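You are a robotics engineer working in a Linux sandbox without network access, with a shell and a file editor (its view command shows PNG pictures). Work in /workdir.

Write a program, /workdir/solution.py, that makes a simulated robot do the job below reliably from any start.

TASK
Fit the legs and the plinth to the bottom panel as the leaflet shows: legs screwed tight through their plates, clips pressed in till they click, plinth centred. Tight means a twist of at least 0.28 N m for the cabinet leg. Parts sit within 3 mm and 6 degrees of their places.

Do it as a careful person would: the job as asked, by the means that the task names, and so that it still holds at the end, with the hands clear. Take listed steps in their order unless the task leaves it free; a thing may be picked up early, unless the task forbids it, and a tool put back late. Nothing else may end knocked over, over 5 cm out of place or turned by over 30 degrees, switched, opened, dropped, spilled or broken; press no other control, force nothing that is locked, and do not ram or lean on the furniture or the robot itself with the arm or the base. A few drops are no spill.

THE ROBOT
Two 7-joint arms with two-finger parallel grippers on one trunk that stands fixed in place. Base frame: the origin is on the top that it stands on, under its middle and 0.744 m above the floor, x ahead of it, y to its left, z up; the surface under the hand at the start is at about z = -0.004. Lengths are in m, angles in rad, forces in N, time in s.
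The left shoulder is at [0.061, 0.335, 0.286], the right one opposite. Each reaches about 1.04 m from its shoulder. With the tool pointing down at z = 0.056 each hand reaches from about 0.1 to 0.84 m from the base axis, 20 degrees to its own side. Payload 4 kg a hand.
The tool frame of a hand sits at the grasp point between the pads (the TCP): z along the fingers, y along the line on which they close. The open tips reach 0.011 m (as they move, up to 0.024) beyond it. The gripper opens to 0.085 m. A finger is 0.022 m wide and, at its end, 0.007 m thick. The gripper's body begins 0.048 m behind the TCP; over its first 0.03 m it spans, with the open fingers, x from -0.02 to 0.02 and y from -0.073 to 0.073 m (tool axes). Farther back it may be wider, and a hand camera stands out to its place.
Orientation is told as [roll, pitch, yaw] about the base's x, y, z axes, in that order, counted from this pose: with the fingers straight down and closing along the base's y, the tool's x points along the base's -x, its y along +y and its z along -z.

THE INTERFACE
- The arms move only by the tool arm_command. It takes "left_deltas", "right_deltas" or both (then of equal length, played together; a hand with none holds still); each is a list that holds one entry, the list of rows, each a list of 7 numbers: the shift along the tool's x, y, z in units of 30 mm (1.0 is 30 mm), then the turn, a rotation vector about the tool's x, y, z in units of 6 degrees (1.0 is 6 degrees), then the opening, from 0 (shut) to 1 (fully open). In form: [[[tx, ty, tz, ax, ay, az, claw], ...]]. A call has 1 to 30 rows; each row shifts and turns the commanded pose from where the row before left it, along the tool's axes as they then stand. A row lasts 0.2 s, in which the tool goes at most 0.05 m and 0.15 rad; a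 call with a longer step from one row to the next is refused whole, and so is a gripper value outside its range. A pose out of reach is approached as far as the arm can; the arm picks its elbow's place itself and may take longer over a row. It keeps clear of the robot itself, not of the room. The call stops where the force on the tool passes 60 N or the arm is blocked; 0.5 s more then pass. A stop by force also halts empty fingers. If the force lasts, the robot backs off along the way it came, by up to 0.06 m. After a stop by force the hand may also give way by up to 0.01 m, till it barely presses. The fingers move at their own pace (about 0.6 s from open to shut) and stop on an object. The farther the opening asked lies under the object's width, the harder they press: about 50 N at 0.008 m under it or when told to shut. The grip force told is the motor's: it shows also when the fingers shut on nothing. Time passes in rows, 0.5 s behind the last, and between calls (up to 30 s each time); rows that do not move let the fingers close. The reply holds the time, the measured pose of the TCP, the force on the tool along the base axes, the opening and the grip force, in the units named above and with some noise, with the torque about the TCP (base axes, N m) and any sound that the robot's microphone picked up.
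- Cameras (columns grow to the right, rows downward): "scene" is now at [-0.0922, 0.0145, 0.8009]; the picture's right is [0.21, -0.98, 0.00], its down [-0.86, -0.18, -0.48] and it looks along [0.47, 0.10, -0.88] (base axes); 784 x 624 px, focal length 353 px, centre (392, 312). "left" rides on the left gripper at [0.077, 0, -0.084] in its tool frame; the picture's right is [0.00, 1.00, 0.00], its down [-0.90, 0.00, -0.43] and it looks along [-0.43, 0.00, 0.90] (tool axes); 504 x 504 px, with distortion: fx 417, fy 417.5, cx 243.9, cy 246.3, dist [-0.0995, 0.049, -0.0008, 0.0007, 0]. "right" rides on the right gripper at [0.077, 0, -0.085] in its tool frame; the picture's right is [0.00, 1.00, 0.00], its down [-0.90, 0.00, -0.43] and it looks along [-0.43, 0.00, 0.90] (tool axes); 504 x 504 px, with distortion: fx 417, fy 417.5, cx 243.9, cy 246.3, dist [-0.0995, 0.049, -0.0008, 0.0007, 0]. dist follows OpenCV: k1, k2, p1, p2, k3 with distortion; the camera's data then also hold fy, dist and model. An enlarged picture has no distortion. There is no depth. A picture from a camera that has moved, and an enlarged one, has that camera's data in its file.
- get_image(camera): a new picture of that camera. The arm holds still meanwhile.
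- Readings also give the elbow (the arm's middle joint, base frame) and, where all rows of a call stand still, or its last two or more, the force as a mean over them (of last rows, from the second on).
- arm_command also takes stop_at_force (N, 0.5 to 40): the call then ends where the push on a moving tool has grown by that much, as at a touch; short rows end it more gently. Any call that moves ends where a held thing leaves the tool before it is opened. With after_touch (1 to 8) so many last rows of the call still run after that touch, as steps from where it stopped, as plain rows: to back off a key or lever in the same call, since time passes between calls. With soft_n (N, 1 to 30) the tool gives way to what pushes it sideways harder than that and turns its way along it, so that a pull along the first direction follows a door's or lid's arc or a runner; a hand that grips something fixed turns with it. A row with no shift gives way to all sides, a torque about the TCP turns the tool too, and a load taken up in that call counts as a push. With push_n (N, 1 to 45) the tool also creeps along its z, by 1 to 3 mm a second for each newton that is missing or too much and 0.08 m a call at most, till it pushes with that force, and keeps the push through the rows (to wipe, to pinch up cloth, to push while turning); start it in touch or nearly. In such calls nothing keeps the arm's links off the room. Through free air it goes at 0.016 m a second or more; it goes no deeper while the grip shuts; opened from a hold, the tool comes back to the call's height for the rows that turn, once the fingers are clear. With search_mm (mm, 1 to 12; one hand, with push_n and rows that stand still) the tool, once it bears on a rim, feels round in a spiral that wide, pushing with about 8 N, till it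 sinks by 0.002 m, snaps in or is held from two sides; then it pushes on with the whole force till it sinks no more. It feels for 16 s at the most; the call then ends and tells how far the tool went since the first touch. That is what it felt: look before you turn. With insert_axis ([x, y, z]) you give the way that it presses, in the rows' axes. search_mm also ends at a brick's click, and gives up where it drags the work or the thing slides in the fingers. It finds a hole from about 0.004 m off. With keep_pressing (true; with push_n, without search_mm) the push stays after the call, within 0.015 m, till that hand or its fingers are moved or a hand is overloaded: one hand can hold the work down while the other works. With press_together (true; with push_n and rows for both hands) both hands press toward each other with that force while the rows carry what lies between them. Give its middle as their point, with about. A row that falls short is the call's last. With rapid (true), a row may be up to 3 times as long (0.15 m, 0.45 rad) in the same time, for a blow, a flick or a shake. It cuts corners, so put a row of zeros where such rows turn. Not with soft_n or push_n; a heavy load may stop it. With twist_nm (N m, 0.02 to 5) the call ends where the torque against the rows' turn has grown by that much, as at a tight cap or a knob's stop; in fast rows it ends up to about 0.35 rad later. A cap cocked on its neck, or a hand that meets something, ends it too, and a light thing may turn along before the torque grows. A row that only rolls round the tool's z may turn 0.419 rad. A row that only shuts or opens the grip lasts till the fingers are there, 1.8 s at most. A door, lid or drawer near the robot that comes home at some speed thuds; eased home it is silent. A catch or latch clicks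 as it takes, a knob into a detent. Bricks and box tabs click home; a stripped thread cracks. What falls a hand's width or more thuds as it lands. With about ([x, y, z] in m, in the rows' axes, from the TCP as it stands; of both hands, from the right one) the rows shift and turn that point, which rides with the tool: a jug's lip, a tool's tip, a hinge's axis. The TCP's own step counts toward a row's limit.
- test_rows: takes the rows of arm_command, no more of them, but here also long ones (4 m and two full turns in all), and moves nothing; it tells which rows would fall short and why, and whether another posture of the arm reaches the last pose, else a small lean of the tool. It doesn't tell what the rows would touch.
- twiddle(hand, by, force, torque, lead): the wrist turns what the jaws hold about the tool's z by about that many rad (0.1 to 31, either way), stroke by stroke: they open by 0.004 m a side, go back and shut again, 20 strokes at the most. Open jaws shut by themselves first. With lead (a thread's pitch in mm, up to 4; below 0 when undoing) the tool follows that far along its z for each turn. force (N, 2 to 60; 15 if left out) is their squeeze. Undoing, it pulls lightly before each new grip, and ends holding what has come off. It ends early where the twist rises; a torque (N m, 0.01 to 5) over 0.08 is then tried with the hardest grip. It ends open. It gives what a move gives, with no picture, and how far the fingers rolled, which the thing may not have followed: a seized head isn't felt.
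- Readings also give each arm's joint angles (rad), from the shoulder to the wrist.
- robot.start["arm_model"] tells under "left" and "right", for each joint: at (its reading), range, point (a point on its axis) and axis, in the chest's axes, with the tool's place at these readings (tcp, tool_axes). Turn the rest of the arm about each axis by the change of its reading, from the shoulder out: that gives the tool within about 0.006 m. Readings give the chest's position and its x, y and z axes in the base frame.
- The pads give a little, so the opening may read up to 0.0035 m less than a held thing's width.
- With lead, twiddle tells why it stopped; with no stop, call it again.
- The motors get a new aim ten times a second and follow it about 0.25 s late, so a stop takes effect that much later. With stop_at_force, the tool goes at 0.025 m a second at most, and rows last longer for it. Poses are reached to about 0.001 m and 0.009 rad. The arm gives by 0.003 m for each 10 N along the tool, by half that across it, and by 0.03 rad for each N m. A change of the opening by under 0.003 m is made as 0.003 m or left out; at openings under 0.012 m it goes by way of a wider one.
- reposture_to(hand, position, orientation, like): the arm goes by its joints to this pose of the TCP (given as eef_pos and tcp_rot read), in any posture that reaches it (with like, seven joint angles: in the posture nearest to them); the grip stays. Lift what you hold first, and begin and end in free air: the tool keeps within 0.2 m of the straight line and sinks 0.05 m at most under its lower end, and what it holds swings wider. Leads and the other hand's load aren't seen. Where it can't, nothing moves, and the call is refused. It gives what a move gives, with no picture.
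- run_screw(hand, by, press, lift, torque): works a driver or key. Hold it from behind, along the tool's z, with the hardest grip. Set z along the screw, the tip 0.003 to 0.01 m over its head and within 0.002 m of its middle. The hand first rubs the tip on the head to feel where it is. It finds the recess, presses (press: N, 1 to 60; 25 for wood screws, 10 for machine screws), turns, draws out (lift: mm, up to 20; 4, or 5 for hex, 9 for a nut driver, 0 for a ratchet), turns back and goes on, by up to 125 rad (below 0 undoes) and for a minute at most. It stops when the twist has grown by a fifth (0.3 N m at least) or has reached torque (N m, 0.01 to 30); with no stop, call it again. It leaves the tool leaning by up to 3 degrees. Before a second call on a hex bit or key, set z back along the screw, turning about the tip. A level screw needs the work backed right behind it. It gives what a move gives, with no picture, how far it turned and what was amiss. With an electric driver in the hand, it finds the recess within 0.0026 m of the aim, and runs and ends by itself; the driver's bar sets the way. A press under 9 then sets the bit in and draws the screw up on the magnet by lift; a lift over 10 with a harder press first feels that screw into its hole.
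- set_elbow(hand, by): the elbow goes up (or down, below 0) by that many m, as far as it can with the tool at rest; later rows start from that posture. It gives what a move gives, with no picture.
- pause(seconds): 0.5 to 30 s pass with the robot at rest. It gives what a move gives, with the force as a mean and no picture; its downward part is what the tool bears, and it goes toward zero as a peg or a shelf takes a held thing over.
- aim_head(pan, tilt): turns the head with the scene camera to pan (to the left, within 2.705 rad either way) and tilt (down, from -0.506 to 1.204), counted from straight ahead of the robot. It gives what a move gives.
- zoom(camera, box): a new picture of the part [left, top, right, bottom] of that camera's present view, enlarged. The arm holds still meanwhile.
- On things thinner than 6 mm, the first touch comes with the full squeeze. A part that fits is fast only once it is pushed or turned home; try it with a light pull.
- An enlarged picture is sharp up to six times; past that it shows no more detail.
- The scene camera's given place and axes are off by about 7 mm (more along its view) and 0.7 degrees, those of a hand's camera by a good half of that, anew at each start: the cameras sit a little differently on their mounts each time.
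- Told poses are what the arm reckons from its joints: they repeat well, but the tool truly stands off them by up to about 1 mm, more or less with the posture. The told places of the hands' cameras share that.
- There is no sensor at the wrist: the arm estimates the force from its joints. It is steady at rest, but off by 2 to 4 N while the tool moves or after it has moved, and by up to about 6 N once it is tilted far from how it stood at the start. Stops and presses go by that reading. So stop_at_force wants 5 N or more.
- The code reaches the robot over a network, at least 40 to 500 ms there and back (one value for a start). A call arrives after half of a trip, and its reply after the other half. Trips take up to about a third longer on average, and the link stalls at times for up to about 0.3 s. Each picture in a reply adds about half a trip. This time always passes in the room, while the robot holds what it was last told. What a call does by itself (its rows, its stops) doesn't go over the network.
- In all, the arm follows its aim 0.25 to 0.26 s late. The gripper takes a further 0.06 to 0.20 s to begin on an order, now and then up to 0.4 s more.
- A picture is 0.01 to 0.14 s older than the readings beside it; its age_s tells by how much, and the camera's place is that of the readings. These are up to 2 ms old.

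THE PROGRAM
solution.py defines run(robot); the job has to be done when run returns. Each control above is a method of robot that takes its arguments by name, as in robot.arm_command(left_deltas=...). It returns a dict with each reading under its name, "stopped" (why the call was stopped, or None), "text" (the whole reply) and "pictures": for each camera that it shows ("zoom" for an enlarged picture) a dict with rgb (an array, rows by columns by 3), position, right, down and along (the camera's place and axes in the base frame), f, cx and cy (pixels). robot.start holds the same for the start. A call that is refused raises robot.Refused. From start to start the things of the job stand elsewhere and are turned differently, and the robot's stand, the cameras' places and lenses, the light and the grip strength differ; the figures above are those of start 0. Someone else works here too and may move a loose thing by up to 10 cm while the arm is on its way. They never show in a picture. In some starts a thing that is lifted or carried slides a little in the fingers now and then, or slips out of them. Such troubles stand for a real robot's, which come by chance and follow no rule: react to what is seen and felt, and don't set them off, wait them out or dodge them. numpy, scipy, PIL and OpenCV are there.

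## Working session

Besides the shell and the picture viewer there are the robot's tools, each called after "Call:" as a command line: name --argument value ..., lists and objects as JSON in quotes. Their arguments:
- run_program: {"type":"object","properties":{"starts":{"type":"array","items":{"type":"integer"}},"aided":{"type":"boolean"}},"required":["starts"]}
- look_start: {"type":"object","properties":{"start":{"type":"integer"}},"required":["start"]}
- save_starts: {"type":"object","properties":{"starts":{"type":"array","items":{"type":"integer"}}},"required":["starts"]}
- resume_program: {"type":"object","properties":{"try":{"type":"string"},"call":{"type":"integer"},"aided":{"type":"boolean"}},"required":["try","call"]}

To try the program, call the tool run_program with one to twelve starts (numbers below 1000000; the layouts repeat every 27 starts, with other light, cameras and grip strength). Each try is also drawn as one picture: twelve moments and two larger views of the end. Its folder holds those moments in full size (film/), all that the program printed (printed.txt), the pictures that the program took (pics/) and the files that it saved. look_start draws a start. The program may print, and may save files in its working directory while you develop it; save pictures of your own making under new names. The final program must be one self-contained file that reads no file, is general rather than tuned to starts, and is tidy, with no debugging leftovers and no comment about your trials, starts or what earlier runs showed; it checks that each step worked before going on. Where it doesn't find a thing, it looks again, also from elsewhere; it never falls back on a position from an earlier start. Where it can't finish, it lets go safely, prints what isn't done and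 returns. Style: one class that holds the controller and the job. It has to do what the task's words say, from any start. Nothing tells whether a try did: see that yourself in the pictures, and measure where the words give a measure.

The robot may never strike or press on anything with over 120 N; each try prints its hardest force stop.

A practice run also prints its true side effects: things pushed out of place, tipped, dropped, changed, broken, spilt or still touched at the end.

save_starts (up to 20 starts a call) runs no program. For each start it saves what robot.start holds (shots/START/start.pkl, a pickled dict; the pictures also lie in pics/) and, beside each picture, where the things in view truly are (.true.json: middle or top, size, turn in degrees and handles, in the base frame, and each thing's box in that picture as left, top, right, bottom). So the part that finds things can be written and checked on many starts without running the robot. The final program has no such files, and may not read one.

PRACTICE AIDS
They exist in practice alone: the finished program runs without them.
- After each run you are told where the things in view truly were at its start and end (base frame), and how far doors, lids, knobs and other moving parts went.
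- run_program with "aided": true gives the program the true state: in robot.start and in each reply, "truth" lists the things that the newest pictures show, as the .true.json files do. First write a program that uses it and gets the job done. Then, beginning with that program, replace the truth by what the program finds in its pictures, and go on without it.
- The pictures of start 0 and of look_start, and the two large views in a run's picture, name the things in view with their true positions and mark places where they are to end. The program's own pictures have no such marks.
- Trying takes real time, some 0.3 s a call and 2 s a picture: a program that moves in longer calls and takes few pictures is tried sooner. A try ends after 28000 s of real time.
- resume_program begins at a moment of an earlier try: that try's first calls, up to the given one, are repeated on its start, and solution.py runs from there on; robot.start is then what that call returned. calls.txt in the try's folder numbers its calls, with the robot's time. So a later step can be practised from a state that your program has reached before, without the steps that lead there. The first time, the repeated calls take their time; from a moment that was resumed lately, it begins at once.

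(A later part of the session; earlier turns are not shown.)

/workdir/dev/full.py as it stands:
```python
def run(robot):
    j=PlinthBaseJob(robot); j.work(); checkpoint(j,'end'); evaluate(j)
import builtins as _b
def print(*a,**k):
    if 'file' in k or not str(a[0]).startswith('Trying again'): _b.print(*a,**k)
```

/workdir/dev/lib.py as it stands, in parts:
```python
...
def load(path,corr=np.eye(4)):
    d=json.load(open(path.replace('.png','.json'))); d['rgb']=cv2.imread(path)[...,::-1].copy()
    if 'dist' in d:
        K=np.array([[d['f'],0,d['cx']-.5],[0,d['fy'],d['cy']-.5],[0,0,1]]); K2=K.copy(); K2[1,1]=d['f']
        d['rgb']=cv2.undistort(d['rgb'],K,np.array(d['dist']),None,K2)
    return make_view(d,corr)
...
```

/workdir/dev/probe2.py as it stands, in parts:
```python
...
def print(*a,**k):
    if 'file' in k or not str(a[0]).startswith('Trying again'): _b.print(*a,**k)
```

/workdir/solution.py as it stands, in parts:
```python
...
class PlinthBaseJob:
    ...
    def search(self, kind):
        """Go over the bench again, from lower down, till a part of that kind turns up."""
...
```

View /workdir/runs/064_start182/film.png

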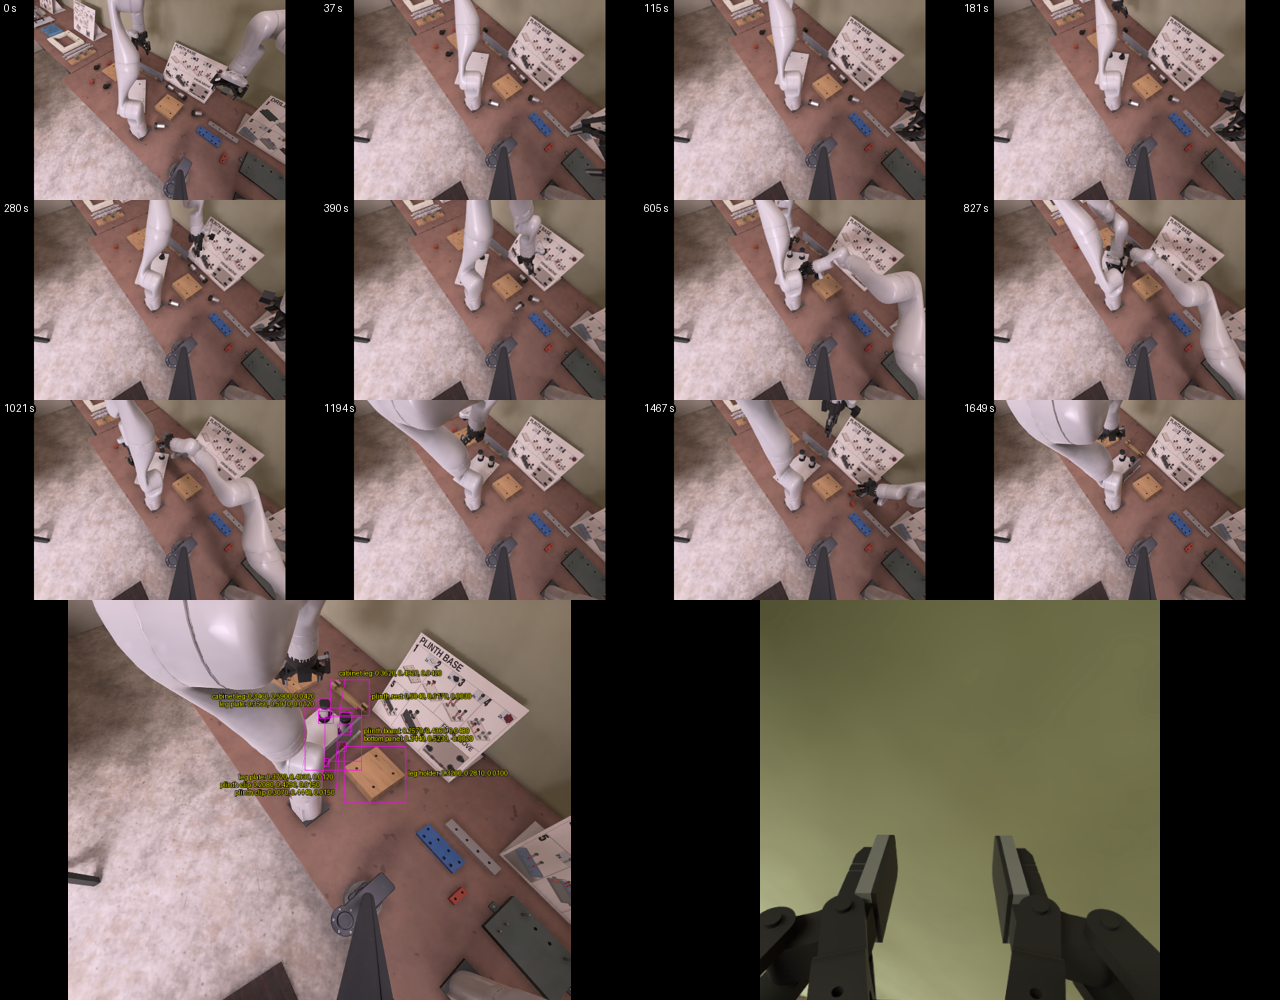

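```bash
cd /workdir && sed -n 1,60p src/n_job.py; echo ...; sed -n 355,484p src/n_job.py; echo ...; sed -n 686,960p src/n_job.py
```

```text
    # ------------------------------------------------------------ what lies where

    def loose(self, kind):
        return [thing for thing in self.things if thing.kind == kind and thing.seat is None]

    def seated(self, kind):
        return [thing for thing in self.things if thing.kind == kind and thing.seat is not None]

    def free_seats(self, kind):
        taken = [place_of(thing.seat) for thing in self.seated(kind)]
        return np.array([seat for seat in SEATS[kind] if all(length(place_of(seat) - at) > 0.04 for at in taken)])

    def in_the_way(self):
        """The small parts that lie loose on the panel."""
        to_panel = inverse(self.panel.pose)
        return [part for kind in RESTING for part in self.loose(kind) if part.tries < 4 and len(self.free_seats(kind))
                and (np.abs(apply(to_panel @ part.pose, SHAPES[kind].skin)) < (0.155, 0.095, 1)).all(1).any()]

    def forget(self, thing):
        self.things = [other for other in self.things if other is not thing]

    def nearest_seat(self, kind, pose):
        """Where a part in that pose would stand in the nearest free seat, in the panel's frame."""
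        seats = np.vstack(shift(PROUD[kind] * Z) @ self.free_seats(kind)[:, None] @ SAME_WAYS[kind])
        return min(seats, key=lambda seat: np.linalg.norm((self.panel.pose @ seat - pose) * [1, 1, 1, 100]))

    def move_panel(self, pose):
        self.panel.pose = pose
        for thing in self.things:
            if thing.seat is not None:
                thing.pose = pose @ thing.seat

    def take_stock(self):
        """Survey the bench: the big things, the height of everything else, and the small parts."""
        start = self.first["scene"]
        scans = list(self.survey(back_project(start, start.centre, 0), 0.62, 0.52))
        views = [view for scan in scans for view in scan]
        points = np.vstack([scan_points(scan, self.bench) for scan in scans])
        self.panel = find_board("panel", np.eye(4), views, points, self.bench, np.median(points[:, 2]) - 0.003, [])
        self.things = [self.panel]
        self.panel.pose, self.top = face_panel(self.panel.pose, views), self.panel.pose[2, 3] - PANEL_THICKNESS
        plinth = find_plinth([prepared(view, self.bench, self.things) for view in views], points, self.bench, self.top)
        if plinth.merit > 0.6:
            self.things += [plinth, make_thing("rest", plinth.pose)]
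        for kind, tilts in (("plate holder", [0]), ("leg holder", [0, np.pi / 2])):
            thing = max((find_board(kind, lying, views, points, self.bench, self.top, self.things)
                         for lying in turn(X, tilts)), key=lambda thing: thing.merit)
            if thing.merit > 0.55:
                self.things.append(thing)
        self.heights = height_map(points - self.top * Z, self.bench, self.things)
        for scan in scans:
            self.note_parts(scan)
        self.heights = height_map(points - self.top * Z, self.bench, self.things)

    def credible(self, part):
        """Whether a fit is good enough to act on; much on the bench has straight edges like the plinth's."""
        least = max(0.85 - 0.04 * self.mishaps, 0.6) if part.kind == "plinth" else 0.5
        return part.share > 0.35 and part.merit > least

...
            costs[(takers[..., :3, :3] * takers[i, g, :3, :3]).sum((2, 3)) > 2.6] = np.inf
        return min(options, key=lambda option: option.cost, default=None)

    def find_holds(self, part, grasps, play, move=np.eye(4)):
        """The ways, easiest first, to put a hand to a seated part that is to stay or be pushed along the move.

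        Jaws that face the move can stay slack, so that they put no twist on the part.
        """
        self.map_obstacles(part)
        ways, holds = SAME_WAYS[part.kind], []
        jaws = (part.pose @ ways[:, None] @ grasps.pose)[..., :3, 1]
        aslant = length(np.cross(jaws, unit(place_of(move @ part.pose - part.pose))))
        openings = (grasps.width + SLACK) * (aslant < 0.55)
        ends = np.array([part.pose, move @ part.pose])[:, None] @ ways
        for hand in HANDS:
            costs, over = self.grasp_costs(hand, ends, grasps, True, play)
            costs = costs.mean(0) + grasps.cost + self.effort(hand, over[0]) + 12 * aslant.clip(0, 0.55) ** 2
            holds += [SimpleNamespace(cost=costs[i, g], hand=hand, part=part, grasp=grasps.pose[g], play=play,
                                      width=grasps.width[g], same=ways[i], over=over[0, i, g], opening=openings[i, g])
                      for i, g in np.argwhere(costs < np.inf)]
        self.map_obstacles()
        return sorted(holds, key=lambda hold: hold.cost)

    def plan_touch(self, part, grasps, play):
        holds = self.find_holds(part, grasps, play)
        if not holds:
            raise RuntimeError(f"the {part.kind} is out of reach")
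        return holds[0]

    def holding_balls(self, holds):
        """For each of one hand's holds, the balls that the arm fills while it hovers and while it holds."""
        balls = hand_balls(holds[0].width + 2 * holds[0].play)
        balls = self.moving_balls(holds[0].hand, np.array([hold.over for hold in holds]), balls[balls[:, 3] > 0.01])
        return np.concatenate([balls, balls - [0, 0, HOVER, 0]], 1)

    def clip_strain(self, panel):
        """With the panel in that pose, what it costs to reach the worst of the clips' free seats."""
        now, count = self.panel.pose, len(self.free_seats("clip"))
        if not count:
            return 0
        self.move_panel(panel)
        self.map_obstacles()
        poses, extra = self.entries("clip")
        costs = self.grasp_table("clip", poses, GRASPS["clip"].final, 0.003).min((1, 2)) + extra
        self.move_panel(now)
        return costs.reshape(count, -1).min(1).max()

    def plan_panel_shift(self):
        """A short slide of the panel over free bench that gives more room at the clips' seats, if there is one."""
        now, shape = self.panel.pose, SHAPES["panel"]
        least, best = self.clip_strain(now) - 0.5, None
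        steps = grid(0.0451, 0.0451, 0.0451, step=0.005)
        ways = np.array([now @ shift(share * steps * [1, 1, 0]) @ turn(Z, 5 * share * steps[:, 2])
                         for share in (0, 0.5, 1)])
        self.map_obstacles(self.panel, *(thing for thing in self.things if thing.seat is not None))
        gaps = self.field[..., 0][cell_of(apply(ways, shape.edge[shape.edge[:, 2] < -0.015][::2]))]
        strayed = inverse(self.panel.home) @ ways[2]
        free = ((gaps >= gaps[0].clip(0, 12)).all((0, 2)) & (length(place_of(strayed)) < 0.0451)
                & (strayed[:, 0, 0] > 0.95))
        columns = np.array([arm.points[0, :2] for arm in self.arm.values()] + [MAST_BALLS[0, :2]])
        room = length(apply(ways[2], place_of(self.free_seats("clip")))[..., None, :2] - columns).min((1, 2))
        for k in np.flatnonzero(free)[np.argsort((0.2 * length(steps) - room.clip(0, 0.17))[free])[:40]]:
            strain = self.clip_strain(ways[2, k]) + 20 * length(steps[k])
            if strain < least:
                least, best = strain, ways[2, k] @ inverse(now)
        log('shift', least, best is not None and show(inverse(now) @ best @ now))
        return best

    def plan_sliding(self, move):
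        """Both hands' holds on two of the legs, clear of each other, for sliding the panel by that move."""
        holds = [hold for leg in self.seated("leg") for hold in self.find_holds(leg, LEG_HOLDS, 0.007, move)]
        lefts, rights = ([hold for hold in holds if hold.hand == hand] for hand in HANDS)
        options = []
        if lefts and rights:
            balls, costs = self.holding_balls(rights), np.array([hold.cost for hold in rights])
            for left in sorted(lefts, key=lambda hold: hold.cost)[::len(lefts) // 60 + 1]:
                total = left.cost + costs + crowding(ball_gap(balls, self.holding_balls([left])[0]))
                options.append((total.min(), left, rights[total.argmin()]))
        cost, *pair = min(options, key=lambda option: option[0], default=(np.inf,))
        if cost == np.inf:
            raise RuntimeError("no way to slide the panel with both hands")
        log('slide %.1f' % cost, length(middle(pair[0].part) - middle(pair[1].part)))
        return pair

    def leverage(self, part):
        """How far from the part the farthest leg stands by which the panel can be held."""
        return max(length(middle(part) - middle(leg)) * (leg.turned > CAUGHT_TURN) for leg in self.seated("leg"))

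    def plan_tightening(self, leg):
        """One hand's strokes about the leg, and the other's hold on another leg, clear of each other."""
        drag = leg.pose @ turn(Z, -0.005) @ inverse(leg.pose)
        holds = [hold for other in self.seated("leg") if other is not leg
                 for hold in self.find_holds(other, LEG_HOLDS, 0.007, drag)]
        for hold in holds:
            hold.cost += 1 / length(middle(hold.part) - middle(leg)) + 6 * leg.tries * (hold.part.turned < CAUGHT_TURN)
        ways, balls, options = SAME_WAYS["leg"], hand_balls(TWISTS.width[0] + 0.014), []
        self.map_obstacles(leg)
        for hand, arc in itertools.product(HANDS, (1.2, 0.8, 0.45)):
            helps = [hold for hold in holds if hold.hand != hand]
            if not helps:
                continue
            helper, helping = self.holding_balls(helps), np.array([hold.cost for hold in helps])
            middles = (leg.pose @ ways[:, None] @ TWISTS.pose).reshape(-1, 4, 4)
            swings = leg.pose @ turn(Z, arc * np.array([0, 0.5, 1, 0.5, 0, -0.5, -1])) @ inverse(leg.pose)
            paths = np.concatenate([lifted(middles, HOVER)[:, None], swings @ middles[:, None]], 1)
            over, costs = self.best_posture(hand, paths)
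            gaps = self.hand_gap(balls, paths.reshape(-1, 4, 4)).reshape(len(paths), -1).min(1)
            costs += (np.where(gaps > 0.008, 0, np.inf) + np.tile(TWISTS.cost, len(ways)) + 1.5 / arc
                      + self.effort(hand, over))
            for k in np.argsort(costs)[:min(np.isfinite(costs).sum(), 40)]:
                if options and costs[k] + helping.min() > min(option[0] for option in options):
                    break
                postures = solve_posture(self.arm[hand], np.repeat(paths[k], 3, 0),
                                         np.tile([-0.3, 0, 0.3], len(paths[k])))[0]
                swept = np.vstack([*link_balls(forward(self.arm[hand], np.vstack([postures, over[k]]))[0]),
                                   *carried_balls(balls[balls[:, 3] > 0.01], paths[k])])
                total = helping + crowding(ball_gap(helper, swept))
                i, g = divmod(k, len(TWISTS.cost))
                stroke = SimpleNamespace(hand=hand, part=leg, grasp=TWISTS.pose[g], width=TWISTS.width[g], same=ways[i],
                                         play=0.007, over=over[k], arc=arc)
                options.append((costs[k] + total.min(), stroke, helps[total.argmin()]))
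        self.map_obstacles()
        cost, stroke, hold = min(options, key=lambda option: option[0], default=(np.inf, None, None))
        if cost == np.inf:
            raise RuntimeError("no way to hold the panel and turn the leg")
        log('twist %.1f' % cost, stroke.hand, stroke.arc, show(stroke.grasp @ FINGERS_DOWN), 'hold', show(hold.grasp @ FINGERS_DOWN), length(middle(hold.part) - middle(leg)))
        return stroke, hold

    # ------------------------------------------------------------ picking and placing

...
        return self.insert(seating) if seating.cost < laying.cost else self.set_down(laying)

    def reach_with_both(self, *plans):
        """Lower each hand's open fingers round a seated part."""
        first, second = plans
        self.make_room(second.hand, self.moving_balls(first.hand, first.over[None], self.load_balls(first.hand)))
        self.hover(first)
        self.hover(second, alone=False)
        for plan in reversed(plans):
            self.reach_for(plan.part, plan)

    def shift_panel(self):
        """Push the panel a little away from the robot by two of its legs."""
        self.panel.tries += 1
        move = self.plan_panel_shift()
        if move is None:
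            return
        holds = self.plan_sliding(move)
        self.reach_with_both(*holds)
        ways = {}
        for hold in holds:
            self.grip(hold.hand, hold.opening)
            start = self.tool(hold.hand)
            ways[hold.hand] = partway(start, shift(0.002 * unit(place_of(move @ start - start))) @ move @ start, 14)
        if not self.follow(ways, stop_at_force=20):
            self.move_panel(move @ self.panel.pose)
        self.panel.share = 0
        for hand in HANDS:
            self.release(hand)
        self.view_panel()

    # ------------------------------------------------------------ making fast

    def tighten(self, leg):
        """Screw the leg in, stroke by stroke, while the other hand keeps the panel from turning by another leg.

        That one would be levered out if its thread has not caught, so the first leg stops short of tight at first.
        """
        stroke, hold = self.plan_tightening(leg)
        hand, last_stroke = stroke.hand, THREAD_TURN - 1.5 - 2 * stroke.arc
        self.reach_with_both(stroke, hold)
        self.grip(hold.hand, hold.opening)
        start, self.panel.share = self.tool(hand), 0

        def rolled():
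            return -turn_of(self.tool(hand) @ inverse(start))[2]

        def about_leg(tool, angle, lead=0.0):
            return tool @ inverse(stroke.grasp) @ shift(-lead * angle * Z) @ turn(Z, -angle) @ stroke.grasp

        def roll_by(angle, pace, lead, **options):
            steps = np.linspace(0, angle, int(abs(angle) / pace) + 2)[1:]
            stopped = self.follow({hand: [about_leg(self.tool(hand), step, lead) for step in steps]}, **options)
            if stopped and "torque" not in stopped:
                raise RuntimeError(stopped)

        while not leg.fast and (hold.part.turned > CAUGHT_TURN or leg.turned < last_stroke):
            if leg.turned > THREAD_TURN + 12:
                leg.turned = THREAD_TURN
                raise RuntimeError("the leg does not get tight")
            roll_by(-stroke.arc - rolled(), 0.14, 0)
            if length(place_of(about_leg(start, -stroke.arc) - self.tool(hand))) > 0.0015:
                self.glide(hand, about_leg(start, -stroke.arc))
            before, bias, twists, stiff = rolled(), self.twist(hand), [0] * 5, False
            self.take_hold(stroke)
            roll_by(2 * stroke.arc, 0.14 if leg.turned < last_stroke else 0.05, 0.0006, twist_nm=SNUG_TWIST)
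            # Single readings of the twist scatter widely, so the last of the turn goes in small steps, by their mean.
            while rolled() < stroke.arc - 0.03 and not stiff:
                roll_by(0.025, 0.14, 0.0006)
                twists = [*twists[1:], self.twist(hand) - bias]
                leg.resisted += np.mean(twists) > 0.3 and leg.turned > last_stroke
                # A leg rolls out of fingers that slip on it, so less is asked the longer it has resisted.
                stiff = np.mean(twists) > max(FULL_TWIST - 0.015 * leg.resisted, LEAST_TWIST)
            leg.turned, loaded = leg.turned + rolled() - before, self.twist(hand)
            log('stroke', leg.turned, '%.2f %.2f' % (np.mean(twists), leg.resisted), np.round(twists, 2), bias, (place_of(self.tool(hand)) - place_of(start)) * 1e3, self.force(hand), self.force(hold.hand))
            self.grip(hand, stroke.width + 2 * stroke.play)
            # The reading also drifts; its fall as the fingers open does not, and is the twist that the leg bore.
            leg.twist = max(leg.twist * (leg.resisted > 0), loaded - self.twist(hand))
            leg.fast = stiff and leg.twist > np.interp(leg.turned - THREAD_TURN, (-1, 0, 1), (0.9, 0.6, 0.35))
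            to_go = 0 if leg.fast else max(1 - leg.turned / THREAD_TURN, 0)
            leg.seat = shift(((SEATS["leg"][0] - leg.seat)[2, 3] + to_go * PROUD["leg"]) * Z) @ leg.seat
        if leg.fast:
            print(f"A leg is tight, with {leg.twist:.2f} N m after {leg.turned / (2 * np.pi):.1f} turns.")
        roll_by(-rolled(), 0.14, 0)
        self.glide(hand, lifted(self.tool(hand), HOVER))
        self.release(hold.hand)
        self.view_panel()

    def push_home(self, hand, bias, clicks, full=FULL_PUSH, abreast=None):
        """Press down, harder and harder, till there is a further click or the full force is reached.

        The tool gives way to the sides; if it is to stay abreast of a pose, only across the panel's length.
        """
        along = self.panel.pose[:3, 0]
        for steps_left in reversed(range(8)):
            force = self.force(hand) - bias
            if self.clicks > clicks or force[2] > full:
                return
            step = 0.0003 * force * [1, 1, 0] - min(0.0035, 0.0004 * (full + 3 - force[2])) * Z
            if abreast is not None:
                step += along * ((place_of(abreast - self.tool(hand)) * bool(steps_left) - step) @ along)
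            if not steps_left:
                # A stretched arm gives so far that it would count as blocked in a pause: it does the rest in one go.
                self.line(hand, shift(12 * step) @ self.tool(hand), length(step),
                          stop_at_force=float(np.clip(full - force[2], 5, 40)))
            elif self.follow({hand: shift([step / 2, step]) @ self.tool(hand)}):
                return

    def press(self, clip):
        """Press the clip home, by turns in a grip that sets it square and with the tips of the shut fingers."""
        gripped = clip.tries % 2
        plan = self.plan_touch(clip, CLIP_HOLDS if gripped else PRESSES, 0.004 * gripped)
        hand, clicks, square = plan.hand, self.clicks, clip.pose @ plan.same @ plan.grasp
        self.hover(plan)
        self.reach_for(clip, plan)
        if gripped:
            self.take_hold(plan)
            self.glide(hand, shift(place_of(self.tool(hand) - square)) @ square)
        bias = self.force(hand)
        self.line(hand, shift(-0.013 * Z) @ self.tool(hand), 0.0015, stop_at_force=6)
        self.push_home(hand, bias, clicks)
        down = not gripped and (square - self.tool(hand))[2, 3] > 0.005
        # A clip that is down on the panel and yields to none of three full pushes was home already.
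        clip.pushes += down
        clip.fast = self.clicks > clicks or clip.pushes >= 3
        self.release(hand)
        if not clip.fast:
            clip.seat = clip.seat if gripped or down else None
            self.reviewed.discard("clip")
            raise RuntimeError("the clip did not click")

    def bed_down(self, hand, bias, goal):
        """Press the plinth on to the floors of its clips, and harder if one of them has sprung out."""
        self.push_home(hand, bias, self.clicks, FIRM_PUSH, goal)
        if self.sprung:
            self.push_home(hand, bias, self.clicks, FULL_PUSH, goal)

    def centre(self, plinth):
        """Slide the plinth along in its clips, unless it is centred."""
        plinth.fast = abs(plinth.seat[0, 3]) < min(0.0008 + 0.00015 * plinth.tries, 0.0022) and not self.sprung
        if plinth.fast:
            return
        plan = self.plan_touch(plinth, GRASPS["plinth"], 0.005)
        self.hover(plan)
        self.reach_for(plinth, plan)
        self.reviewed.discard("plinth")
        bias = self.force(plan.hand)
        self.take_hold(plan)
        goal = shift(-plinth.seat[0, 3] * self.panel.pose[:3, 0]) @ self.tool(plan.hand)
        self.glide(plan.hand, shift(0.003 * Z) @ goal, 0.002)
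        plinth.seat = shift(-plinth.seat[0, 3] * X) @ plinth.seat
        # Under a firm push the arm gives to one side, so a light one is tried first.
        self.push_home(plan.hand, bias, self.clicks, LIGHT_PUSH, goal)
        if self.sprung or (self.tool(plan.hand) - goal)[2, 3] > 0.001:
            self.bed_down(plan.hand, bias, goal)
        self.release(plan.hand)
        if self.sprung:
            raise RuntimeError("a clip has sprung out under the plinth")

    # ------------------------------------------------------------ the whole job

    def begin(self):
        if self.bench is None:
            for hand in HANDS:
                self.calibrate(hand)
            self.find_wall()
        for hand in HANDS:
            self.glide(hand, shift(max(0.36 - self.tool(hand)[2, 3], 0) * Z) @ self.tool(hand))
        self.take_stock()
        self.view_panel()
        self.panel.home = self.panel.pose
        self.reviewed.add("panel")

    def undone(self):
        """The kinds of parts, in the leaflet's order, that are not all fast yet."""
        return [kind for kind, seats in SEATS.items() if sum(part.fast for part in self.seated(kind)) < len(seats)]

    def advance(self, kind):
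        """Do the next thing that the leaflet's step for that kind still needs."""
        if "panel" not in self.reviewed:
            self.begin()
        elif any(self.held.values()):
            self.deliver("left" if self.held["left"] else "right")
        elif kind == "clip" and self.panel.tries < 6 and self.clip_strain(self.panel.pose) > CRAMPED + 2 * self.mishaps:
            self.shift_panel()
        elif len(self.free_seats(kind)):
            self.pick(kind)
        elif kind == "plate" or kind not in self.reviewed:
            self.review(kind)
        else:
            part = min((part for part in self.seated(kind) if not part.fast),
                       key=lambda part: part.tries - self.leverage(part))
            part.tries += 1
            {"leg": self.tighten, "clip": self.press, "plinth": self.centre}[kind](part)

    def recover(self):
        """After a mishap: note what has slipped out, lift the hands, and find the panel if it is in doubt."""
        for hand, held in self.held.items():
            low = self.tool(hand)[2, 3] < self.top + 0.11
            if held:
                self.grip(hand, 0)
            if held and self.gap(hand) < 0.004:
                held.pose, held.tries, self.held[hand] = self.tool(hand) @ held.pose, -9, None
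                held.pose = shift((self.top + 0.015 - middle(held)[2]) * Z) @ held.pose
                self.things.append(held)
            if low and self.held[hand]:
                self.glide(hand, shift(0.05 * Z) @ self.tool(hand), 0.02)
            elif low:
                self.release(hand)
        if not any(self.held.values()):
            self.doubt_plates()
        if "panel" in self.reviewed and self.panel.share < PANEL_SHARE:
            self.view_panel()

    def unload(self, hand):
        """Lay down what the hand holds: on a free place if it can get there, else where it is."""
        plan = self.plan_unloading(hand)
        if plan.cost < np.inf:
            self.make_room(other_hand(hand), self.moving_balls(hand, plan.over[None], self.load_balls(hand)))
            self.travel(hand, plan.over)
        self.line(hand, shift((self.top - self.tool(hand)[2, 3]) * Z) @ self.tool(hand), 0.004, stop_at_force=6)
        self.release(hand)

    def stand_clear(self):
        """Lay down what is still held and take both hands away from the work."""
        self.map_obstacles()
        for hand in HANDS:
            if self.held[hand]:
                self.unload(hand)
            self.make_room(hand, np.array([[[*middle(self.panel), 0.08]]]))

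    def work(self):
        most, idle, troubled = 0, 0, False
        while self.undone() and idle < PATIENCE:
            try:
                if troubled:
                    self.recover()
                checkpoint(self, self.undone()[0])
                troubled = False
                self.advance(self.undone()[0])
            except MISHAPS as error:
                print(f"Trying again: {error}")
                self.mishaps, troubled = self.mishaps + 1, True
            done = sum(1 + thing.fast for thing in self.things if thing.seat is not None)
            most, idle, self.mishaps = (done, 0, 0) if done > most else (most, idle + 1, self.mishaps)
        try:
            self.recover()
            if self.panel:
                self.stand_clear()
        except MISHAPS as error:
            print(f"The hands could not be cleared: {error}")
        if self.undone():
            print("Not done: " + ", ".join(self.undone()))
        else:
            off = abs(self.seated("plinth")[0].seat[0, 3]) * 1e3
            print(f"All parts are fitted: {self.clicks} clicks were heard, and the plinth is {off:.1f} mm off centre.")
```

```bash
cd /workdir && ls runs/064_start182 runs/064_start182/film; ls runs/064_start182/pics | wc -l; ls runs/064_start182/pics | tail -5; ls -d runs/*_start* | awk -F'start' '{ if ($2%27==20) print }'; cat ee.sh; cat ev.sh; cat tr.sh; cat dev/trace.py | head -80
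```

```text
runs/064_start182:
calls.txt
film
film.png
pics
printed.txt
solution.py

runs/064_start182/film:
00_0s.png
01_37s.png
02_115s.png
03_181s.png
04_280s.png
05_390s.png
06_605s.png
07_827s.png
08_1021s.png
09_1194s.png
10_1467s.png
11_1649s.png
458
995_zoom.png
996_zoom.json
996_zoom.png
998_zoom.json
998_zoom.png
runs/011_start20
runs/026_start47
runs/038_start74
runs/042_start101
runs/046_start128
runs/053_start155
runs/064_start182
#!/bin/bash
# mishaps of runs, with repeats folded
for r in "$@"; do echo "== $r"; ./ev.sh $r | grep '!!' | awk '{n=$1; k=$2; s=$0; sub(/.*!! /,"",s); s=k": "substr(s,1,50); if(!(s in c)) o[++m]=s; c[s]++; if(c[s]<=6) at[s]=at[s]" "n} END{for(i=1;i<=m;i++) print c[o[i]]"x",o[i],"@"at[o[i]]}'; done
#!/bin/bash
# one line per step of a run
grep -h "^CHECKPOINT\|^pick plan\|^deliver\|^FAIL advance\|^FAIL recover\|^> set_down\|^> hand_over\|^> insert\|^> tighten\|^> press\|^> centre\|^> search\|^> review\|^> inspect\|^seen\|^off\|^twist\|^EVAL\|^> nudge\|^> shift" $(ls -d /workdir/runs/$1 | head -1)/trace.txt | sed -E "s/^> inspect \('([a-z]*)', array\(\[ *([-0-9.]*) *, *([-0-9.]*).*/@\2,\3/; s/^seen [a-z]* p=\([^)]*\) r=\([^)]*\) ([0-9.]*) ([-0-9.]*).*/\1\/\2/; s/^pick plan (.)[a-z]* ([0-9.]*) of ([0-9.]*).*/pick \1 \2\/\3/; s/^deliver ([0-9inf]*)[.0-9]* ([0-9inf]*)[.0-9]* ([0-9None]*).*/[\1 \2 \3]/; s/^off p=\(([^)]*)\).*/(\1)/; s/^twist ([0-9.]* [a-z]* [0-9.]*).*/\1/; s/^> ([a-z_]*).*/\1/; s/^FAIL [a-z]* /!! /; s/^CHECKPOINT ([0-9]*) (.*)/#\1 \2/" | cut -c1-60 | paste -sd' ' | sed 's/ #/\n/g'
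#!/bin/bash
# tr.sh run from to : trace between two checkpoints
sed -n "/^CHECKPOINT $2 /,/^CHECKPOINT $3 /p" /workdir/runs/$1/trace.txt | sed -E 's/ real [0-9]*\([^)]*\)//; s/ T \[[^]]*\]//; s/t=[0-9.]*\([^)]*\)//; s/arm_comma //; s/\{.stop_at_force.: ([0-9]*)\}/s\1/; s/STOP stopped[^:]*: (the force on the tool changed by as much as was asked)?/STOP /; s/; the comm.*//; s/ pics.*//; s/^ *//; s/, / /g' | cut -c1-${4:-130} | grep -v "^> \|reposture l p\|reposture r p"


# ======== dev tracing
import builtins as _b, time as _time, pickle as _pickle
np.set_printoptions(precision=4,suppress=True,linewidth=170)
def show(T): return 'p=(%.1f %.1f %.1f) r=(%.1f %.1f %.1f)'%(*place_of(T)*1e3,*np.degrees(turn_of(T)))
_LOG=open('trace.txt','w',buffering=1); _T0=_time.time(); _VIEWS=open('views.pkl','wb'); _N=[0]
def log(*a): print(*a,file=_LOG)
_call=PlinthBaseJob.call
def _traced(self,name,**k):
    t=_time.time(); c0=self.state.get('clock')
    h=k.get('hand') or ('left' if 'left_deltas' in k else 'right' if 'right_deltas' in k else None)
    q0=self.posture(h) if h else None
    try: r=_call(self,name,**k)
    except RuntimeError as e: log('   REFUSED',name,e,{a:np.round(b,3) if isinstance(b,list) else b for a,b in k.items() if 'deltas' not in a}); raise
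    _N[0]+=1
    if h and name!='test_rows':
        extra={a:b for a,b in k.items() if 'deltas' not in a and a not in('hand','position','orientation','like')}
        if 'like' in k: extra='dq %.2f off %.2f q %s'%(np.abs(q0-k['like']).max(),np.abs(self.posture(h)-k['like']).max(),np.round(self.posture(h),2))
        news={a:b for a,b in r.items() if not a.startswith(('left','right','chest','head','hardest','stops so')) and a not in('text','pictures','truth','clock','stopped')}
        log('   #%d t=%.1f(+%.1f) real %.0f(+%.1f)'%(_N[0],r['clock'],r['clock']-c0,_time.time()-_T0,_time.time()-t),name[:9],h[0],'p',r[h+'_eef_pos'],'F',r[h+'_force'],'T',r[h+'_wrist_torque'],'w',r[h+'_opening'],r[h+'_grasp_force'],extra or '',('STOP '+r['stopped']) if r['stopped'] else '',news or '')
    return r
PlinthBaseJob.call=_traced
_look=PlinthBaseJob.look; _NV=[0]
def _tlook(self,camera,*a,**k):
    v=_look(self,camera,*a,**k); import sys,glob
    v.n=_NV[0]; _NV[0]+=1
    d={a:b for a,b in vars(v).items() if a not in('colour','rgb','blind','soft')}
    d.update(blind=cv2.imencode('.png',v.blind)[1],file=max(glob.glob('pics/*_zoom.png'),key=lambda f:int(f[5:].split('_')[0])),camera=camera,why=[n for n in (sys._getframe(i).f_code.co_name for i in (1,2,3,4)) if n not in('_l2','_tlook','<listcomp>','<genexpr>')][0],truth=self.state.get('truth'),
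             state={a:b for a,b in self.state.items() if a.startswith(('left_','right_','clock'))},bench=self.bench,top=self.top,mount=dict(self.mount),told=dict(self.told_mount),
             parts=[dict(vars(p)) for p in self.things],held={h:(dict(vars(x)) if x else None) for h,x in self.held.items()})
    _pickle.dump(d,_VIEWS); _VIEWS.flush()
    log('   view',v.n,camera,d['why'],d['file'])
    return v
PlinthBaseJob.look=_tlook
def _watch(name):
    f=getattr(PlinthBaseJob,name)
    def g(self,*a,**k):
        t=_time.process_time(); log('>',name,*[np.round(x,3) if isinstance(x,np.ndarray) and x.ndim==1 else (x.kind,np.round(place_of(x.pose),3)) if hasattr(x,'kind') else x if isinstance(x,(str,int,float)) else '' for x in a])
        try: return f(self,*a,**k)
        except RuntimeError as e: log('FAIL',name,e); raise
        except Exception as e:
            import traceback
            log('FAIL',name,'BUG',repr(e))
            if name in('advance','recover','stand_clear'): log(traceback.format_exc()); _b.print('BUG',repr(e))
            raise
    setattr(PlinthBaseJob,name,g)
for _n in ('scan','make_room','inspect','pick','set_down','tighten','insert','press','centre','review','search','recover','plan_pick','advance','deliver','hand_over','stand_clear','shift_panel'):
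    if hasattr(PlinthBaseJob,_n): _watch(_n)
def checkpoint(j,tag=''):
    d={a:b for a,b in vars(j).items() if a not in('robot','field','first','state')}
    d['first']={c:SimpleNamespace(pose=v.pose,f=v.f,centre=v.centre,size=v.size) for c,v in j.first.items()}
    d['state']={a:b for a,b in j.state.items() if a!='pictures'}; d['heights']=cv2.imencode('.png',(j.heights*1e4).astype(np.uint16))[1]
    _pickle.dump(d,open('ck_%d.pkl'%_N[0],'wb')); log('CHECKPOINT',_N[0],tag)
def restore(robot,run,n):
    j=PlinthBaseJob.__new__(PlinthBaseJob); vars(j).update(_pickle.load(open('/workdir/runs/%s/ck_%d.pkl'%(run,n),'rb')))
    j.heights=cv2.imdecode(j.heights,-1).astype(np.float32)*1e-4
    j.robot=robot; j.state.update(robot.start); j.map_obstacles(); _N[0]=n
    return j
def evaluate(j):
    tr=j.state.get('truth')
    if not tr: return
    P=[t for t in tr if t['name']=='bottom panel']
    if not P: return print('EVAL no panel in view')
    P=P[0]; T=shift(P['centre'])@turn(Z,np.radians(P['yaw']))@shift(0.008*Z)
    if T[:3,0]@j.panel.pose[:3,0]<0: T=T@turn(Z,np.pi)
    out=''
    for name,kind in (('leg plate','plate'),('cabinet leg','leg'),('plinth clip','clip'),('plinth board','plinth')):
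        C=np.array([t['centre'] for t in tr if t['name']==name] or [(9,9,9)]); C=apply(inverse(T),C)
        E=np.array([min(C-place_of(s,middle_of(SHAPES[kind])),key=length) for s in SEATS[kind]])*1e3
        out+=' %s xy%.1f z%.0f'%(kind,length(E[:,:2]).max(),np.abs(E[:,2]).max())
    print('EVAL',out); log('EVAL',out)
```

```bash
cd /workdir && cat > dev/t95.py <<'E'
"""true panel pose at the checkpoints of aided runs"""
import sys,glob,pickle,numpy as np,os
class U(pickle.Unpickler):
    def find_class(s,m,n):
        try: return super().find_class(m,n)
        except Exception: return type(n,(),{})
for r in sys.argv[1:]:
    last=None; first=None; out=[]
    if not os.path.exists(r+'/views.pkl'): continue
    f=open(r+'/views.pkl','rb')
    while True:
        try: d=U(f).load()
        except Exception: break
        P=[t for t in d.get('truth') or [] if t['name']=='bottom panel']
        if not P: continue
        p=np.array([*P[0]['centre'][:2],P[0]['yaw']])
        if first is None: first=last=p
        if np.abs((p-last)*[1e3,1e3,1]).max()>=2:
            nf=sum(x['fast'] for x in d['parts'] if x['kind']=='leg')
            out.append('%ds L%d %.0fmm %.0fdeg'%(d['state']['clock'],nf,np.linalg.norm((p-first)[:2])*1e3,(p[2]-first[2]+180)%360-180)); last=p
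    print(r,' | '.join(out))
E
python3 dev/t95.py runs/038_start74 runs/042_start101 runs/046_start128 runs/06[12]_*
```

```text
runs/038_start74 647s L0 2mm 0deg | 893s L1 2mm -2deg | 1071s L2 19mm -9deg | 1262s L3 11mm -11deg | 1444s L4 2mm -21deg | 1803s L4 8mm -25deg | 1876s L4 6mm -26deg | 1940s L4 9mm -31deg
runs/042_start101 951s L2 2mm -2deg | 1299s L4 4mm -3deg
runs/046_start128 831s L1 4mm -1deg | 1186s L3 7mm -3deg | 1362s L4 9mm -6deg
runs/061_start138 357s L0 2mm 0deg | 453s L0 3mm 1deg | 864s L1 5mm 0deg | 1049s L2 6mm -4deg | 1214s L3 9mm -6deg | 1312s L4 10mm -9deg | 1446s L4 10mm -9deg | 1529s L4 13mm -8deg
runs/061_start151 575s L0 2mm -1deg | 892s L1 5mm -3deg | 1058s L2 3mm -4deg | 1221s L3 3mm -6deg | 1311s L4 2mm -8deg
runs/061_start161 694s L0 2mm 0deg | 1107s L1 3mm -2deg | 1482s L3 4mm -3deg | 1577s L4 4mm -5deg
runs/061_start162 770s L0 2mm 0deg | 1373s L0 5mm 0deg | 1738s L2 5mm -1deg | 1905s L4 7mm -2deg | 2106s L4 7mm -2deg
runs/061_start166 649s L0 4mm 0deg | 860s L0 5mm 0deg | 1183s L2 6mm -2deg | 1423s L4 8mm -5deg
runs/061_start188 612s L0 2mm 0deg | 926s L1 3mm -2deg | 1268s L3 3mm -4deg | 1729s L4 44mm -1deg
runs/062_start167 809s L0 2mm 1deg | 1521s L3 3mm -1deg | 1660s L4 42mm 5deg | 1712s L4 41mm 5deg
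runs/062_start168 392s L0 2mm 0deg | 926s L1 3mm -2deg | 1104s L2 6mm -3deg | 1351s L4 7mm -5deg | 1541s L4 5mm -5deg
runs/062_start169 991s L1 4mm -2deg | 1168s L2 5mm -4deg | 1434s L4 4mm -6deg
runs/062_start170 1187s L0 4mm 1deg | 1650s L2 6mm -1deg | 1874s L4 8mm -4deg | 1942s L4 10mm -4deg | 2036s L4 7mm -4deg | 2073s L4 4mm -4deg
runs/062_start171 390s L0 2mm 0deg | 1126s L3 4mm -2deg | 1282s L4 6mm -3deg
runs/062_start172 749s L0 2mm 0deg | 897s L1 2mm -2deg | 1064s L2 4mm -3deg | 1280s L4 1mm -5deg
runs/062_start173 910s L1 1mm -2deg | 1081s L2 4mm -3deg | 1223s L3 6mm -5deg | 1434s L4 4mm -6deg
```

```bash
cd /workdir && cmp solution.py tmp/final_063.py && cat build.sh && ./build.sh dev/trace.py dev/full.py
```

```text
#!/bin/bash
# usage: build.sh [extra dev files...]
cd /workdir; cat src/*.py "$@" > solution.py; python3 -m py_compile solution.py
```

Call:
run_program --starts '[182,74]' --aided true

```text
start 182: the program ran to its end; ended at 1503 s after 900 calls; force stops 0; side effects: none; picture: runs/065_start182/film.png
truly, at the start (base frame, m): bottom panel middle [0.237, 0.57, -0.002], turned 39.0 degrees; leg plate middle [0.272, 1.059, 0.004], turned 17.0 degrees; leg plate middle [0.592, 0.84, 0.004], turned 65.0 degrees; leg plate middle [0.177, 0.805, 0.004], turned -13.0 degrees; leg plate middle [0.368, 0.845, 0.01], turned -93.0 degrees; plinth board middle [0.503, 0.617, 0.034], turned -91.0 degrees; cabinet leg middle [0.405, 0.084, 0.007], turned -123.0 degrees; cabinet leg middle [0.478, 0.366, 0.007], turned -22.0 degrees; cabinet leg middle [0.466, 0.271, 0.007], turned 5.0 degrees; cabinet leg middle [0.17, 0.236, 0.007], turned -139.0 degrees; plinth clip middle [0.126, 0.943, 0.0], turned 123.0 degrees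; plinth clip middle [0.371, 1.015, 0.0], turned 137.0 degrees; plinth rest middle [0.503, 0.617, 0.003], turned -91.0 degrees; bush plate middle [0.3, -0.043, -0.004], turned -93.0 degrees; jig fence middle [0.382, -0.103, -0.003], turned -93.0 degrees; plate holder middle [0.37, 0.879, -0.003], turned -93.0 degrees
truly, at the end (base frame, m): bottom panel middle [0.24, 0.576, -0.002], turned 37.0 degrees; leg plate middle [0.173, 0.464, 0.012], turned -144.0 degrees; leg plate middle [0.113, 0.544, 0.012], turned -143.0 degrees; leg plate middle [0.308, 0.689, 0.012], turned 37.0 degrees; leg plate middle [0.368, 0.609, 0.012], turned 36.0 degrees; plinth board middle [0.293, 0.506, 0.048], turned 37.0 degrees; cabinet leg middle [0.18, 0.469, 0.042], turned -87.0 degrees; cabinet leg middle [0.121, 0.55, 0.042], turned -9.0 degrees; cabinet leg middle [0.36, 0.603, 0.042], turned 62.0 degrees; cabinet leg middle [0.3, 0.683, 0.042], turned -135.0 degrees; plinth clip middle [0.333, 0.536, 0.015], turned -144.0 degrees; plinth clip middle [0.253, 0.476, 0.015], turned -143.0 degrees; plinth rest middle [0.503, 0.617, 0.003], turned -90.0 degrees; plate holder middle [0.37, 0.879, -0.003], turned -93.0 degrees; leg holder middle [0.32, 0.281, 0.01], turned -93.0 degrees
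A leg is tight, with 0.69 N m after 3.2 turns.
A leg is tight, with 0.69 N m after 3.0 turns.
A leg is tight, with 0.61 N m after 3.1 turns.
A leg is tight, with 0.69 N m after 3.2 turns.
All parts are fitted: 2 clicks were heard, and the plinth is 0.1 mm off centre.
EVAL  plate xy1.2 z0 leg xy1.6 z0 clip xy0.4 z1 plinth xy0.3 z0

start 74: the program ran to its end; ended at 1767 s after 947 calls; force stops 0; side effects: none; picture: runs/065_start74/film.png
truly, at the start (base frame, m): bottom panel middle [0.237, 0.57, -0.002], turned 39.0 degrees; leg plate middle [0.271, 1.059, 0.004], turned 18.0 degrees; leg plate middle [0.177, 0.805, 0.004], turned -12.0 degrees; leg plate middle [0.368, 0.845, 0.01], turned -93.0 degrees; plinth board middle [0.503, 0.617, 0.034], turned -91.0 degrees; cabinet leg middle [0.408, 0.088, 0.007], turned -48.0 degrees; cabinet leg middle [0.483, 0.367, 0.007], turned -13.0 degrees; cabinet leg middle [0.457, 0.271, 0.007], turned 110.0 degrees; cabinet leg middle [0.183, 0.246, 0.007], turned -82.0 degrees; plinth clip middle [0.125, 0.943, 0.0], turned 123.0 degrees; plinth clip middle [0.37, 1.015, 0.0], turned 137.0 degrees; plinth rest middle [0.503, 0.617, 0.003], turned -91.0 degrees; bush plate middle [0.3, -0.043, -0.004], turned -93.0 degrees; jig fence middle [0.382, -0.103, -0.003], turned -93.0 degrees; leaflet middle [0.619, 0.294, 0.123], turned -93.0 degrees; side stop middle [0.228, -0.169, -0.002], turned -93.0 degrees
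truly, at the end (base frame, m): bottom panel middle [0.251, 0.55, -0.002], turned 29.0 degrees; leg plate middle [0.169, 0.447, 0.012], turned -151.0 degrees; leg plate middle [0.121, 0.535, 0.012], turned -152.0 degrees; leg plate middle [0.333, 0.652, 0.012], turned 29.0 degrees; leg plate middle [0.382, 0.565, 0.012], turned 29.0 degrees; plinth board middle [0.294, 0.473, 0.048], turned -151.0 degrees; cabinet leg middle [0.177, 0.452, 0.042], turned -78.0 degrees; cabinet leg middle [0.325, 0.648, 0.042], turned -9.0 degrees; cabinet leg middle [0.373, 0.56, 0.042], turned 95.0 degrees; cabinet leg middle [0.129, 0.54, 0.042], turned 55.0 degrees; plinth clip middle [0.25, 0.449, 0.015], turned -151.0 degrees; plinth clip middle [0.337, 0.497, 0.015], turned 29.0 degrees; plinth rest middle [0.503, 0.617, 0.003], turned -90.0 degrees; leg holder middle [0.32, 0.281, 0.01], turned -93.0 degrees; plate holder middle [0.37, 0.879, -0.003], turned -93.0 degrees
A leg is tight, with 0.60 N m after 3.1 turns.
A leg is tight, with 0.84 N m after 3.1 turns.
A leg is tight, with 1.05 N m after 3.1 turns.
A leg is tight, with 0.80 N m after 3.0 turns.
All parts are fitted: 2 clicks were heard, and the plinth is 0.4 mm off centre.
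EVAL  plate xy0.6 z0 leg xy0.6 z0 clip xy0.5 z1 plinth xy0.3 z0
```

```bash
cd /workdir; cp tmp/final_063.py solution.py; python3 dev/t95.py runs/065_*; for r in 065_start182 065_start74; do echo == $r; grep "^twist\|^shift\|^slide\|^> tighten\|^> shift" runs/$r/trace.txt | cut -c1-200; done; python3 - <<'E'
import json,glob,re
fs=sorted(glob.glob('runs/064_start182/pics/*.json'),key=lambda f:int(re.search(r'/(\d+)_[a-z]+\.json',f).group(1)))
print(open(fs[-1]).read()[:600])
calls={int(l.split()[0]):float(l.split()[1]) for l in open('runs/064_start182/calls.txt')}
ns=[int(re.search(r'/(\d+)_[a-z]+\.json',f).group(1)) for f in fs]
print(' '.join('%d:%.0f'%(n,calls.get(n,0)) for n in ns if calls.get(n,0)>480))
E
```

```text
runs/065_start182 369s L0 3mm 0deg | 901s L1 7mm -1deg
runs/065_start74 983s L1 2mm 0deg | 1182s L2 25mm -8deg | 1481s L4 24mm -10deg | 1753s L4 24mm -10deg
== 065_start182
> tighten ('leg', array([0.294, 0.683, 0.031]))
twist 15.2 left 1.2 p=(0.0 0.0 65.5) r=(0.0 0.0 0.0) hold p=(-12.7 0.0 61.6) r=(0.0 -70.0 0.0) 0.2453079697033913
> tighten ('leg', array([0.358, 0.607, 0.031]))
twist 18.2 left 1.2 p=(0.0 0.0 65.5) r=(0.0 0.0 0.0) hold p=(-11.7 0.0 63.7) r=(0.0 -60.0 0.0) 0.22399999999999987
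> tighten ('leg', array([0.121, 0.541, 0.031]))
twist 13.8 left 0.8 p=(-2.3 0.0 65.3) r=(0.0 -10.0 0.0) hold p=(11.7 0.0 63.7) r=(0.0 60.0 0.0) 0.24533349647105432
> tighten ('leg', array([0.181, 0.468, 0.031]))
twist 16.4 left 1.2 p=(4.6 0.0 64.7) r=(0.0 20.0 0.0) hold p=(-12.7 0.0 61.6) r=(0.0 -70.0 0.0) 0.2240279547081411
> tighten ('leg', array([0.298, 0.686, 0.031]))
twist 9.9 left 1.2 p=(0.0 0.0 65.5) r=(0.0 0.0 0.0) hold p=(-10.3 0.0 65.7) r=(0.0 -50.0 0.0) 0.24534057960313038
> tighten ('leg', array([0.359, 0.605, 0.027]))
twist 10.3 left 1.2 p=(0.0 0.0 65.5) r=(0.0 0.0 0.0) hold p=(-10.3 0.0 65.7) r=(0.0 -50.0 0.0) 0.224000474385536
== 065_start74
> tighten ('leg', array([0.184, 0.459, 0.032]))
twist 23.2 left 0.45 p=(4.6 0.0 64.7) r=(0.0 20.0 0.0) hold p=(12.7 0.0 61.6) r=(0.0 70.0 0.0) 0.22400000000000006
> tighten ('leg', array([0.292, 0.681, 0.032]))
twist 9.3 left 1.2 p=(0.0 0.0 65.5) r=(0.0 0.0 0.0) hold p=(-12.7 0.0 61.6) r=(0.0 -70.0 0.0) 0.24533452132653802
> tighten ('leg', array([0.119, 0.536, 0.032]))
twist 15.2 left 1.2 p=(-2.3 0.0 65.3) r=(0.0 -10.0 0.0) hold p=(11.7 0.0 63.7) r=(0.0 60.0 0.0) 0.10006511557241884
> tighten ('leg', array([0.371, 0.561, 0.032]))
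twist 10.5 left 1.2 p=(0.0 0.0 65.5) r=(0.0 0.0 0.0) hold p=(-11.7 0.0 63.7) r=(0.0 -60.0 0.0) 0.22402907702912486
> tighten ('leg', array([0.178, 0.448, 0.029]))
twist 15.1 left 0.8 p=(4.6 0.0 64.7) r=(0.0 20.0 0.0) hold p=(-12.7 0.0 61.6) r=(0.0 -70.0 0.0) 0.22400034065408955
> tighten ('leg', array([0.178, 0.448, 0.029]))
twist 17.1 left 0.8 p=(4.6 0.0 64.7) r=(0.0 20.0 0.0) hold p=(-12.7 0.0 61.6) r=(0.0 -70.0 0.0) 0.22400034065408958
{"position": [0.2401, 0.5787, 0.3939], "right": [0.8642, -0.503, 0.007], "down": [-0.5023, -0.8618, 0.0703], "along": [-0.0294, -0.0643, -0.9975], "f": 396.3, "cx": 244.2, "cy": 245.5, "age_s": 0.05}
303:491 309:496 311:503 313:511 318:517 320:518 325:533 329:541 330:541 332:546 336:551 342:560 344:564 346:565 353:576 355:582 359:589 362:599 363:600 365:605 370:618 375:631 377:636 379:642 384:654 386:658 388:660 390:665 436:734 438:738 440:740 447:752 449:754 451:758 453:761 552:946 554:952 556:957 562:971 564:972 566:974 568:975 643:1095 645:1100 647:1103 653:1116 655:1120 657:1122 659:1130 750:1253 752:1255 754:1256 756:1258 758:1260 760:1261 762:1262 764:1265 767:1268 774:1279 776:1282 778:1288 780:1292 827:1355 829:1356 831:1358 836:1363 838:1365 840:1379 842:1380 885:1454 887:1455 889:1462 891:1467 893:1468 895:1473 898:1478 900:1491 904:1496 909:1502 917:1517 919:1518 921:1519 924:1526 926:1535 930:1540 934:1550 941:1558 943:1560 945:1561 949:1572 952:1580 956:1583 959:1589 960:1589 962:1590 966:1596 977:1613 979:1615 981:1616 985:1624 987:1625 991:1629 995:1632 996:1635 998:1637 1002:1642
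```

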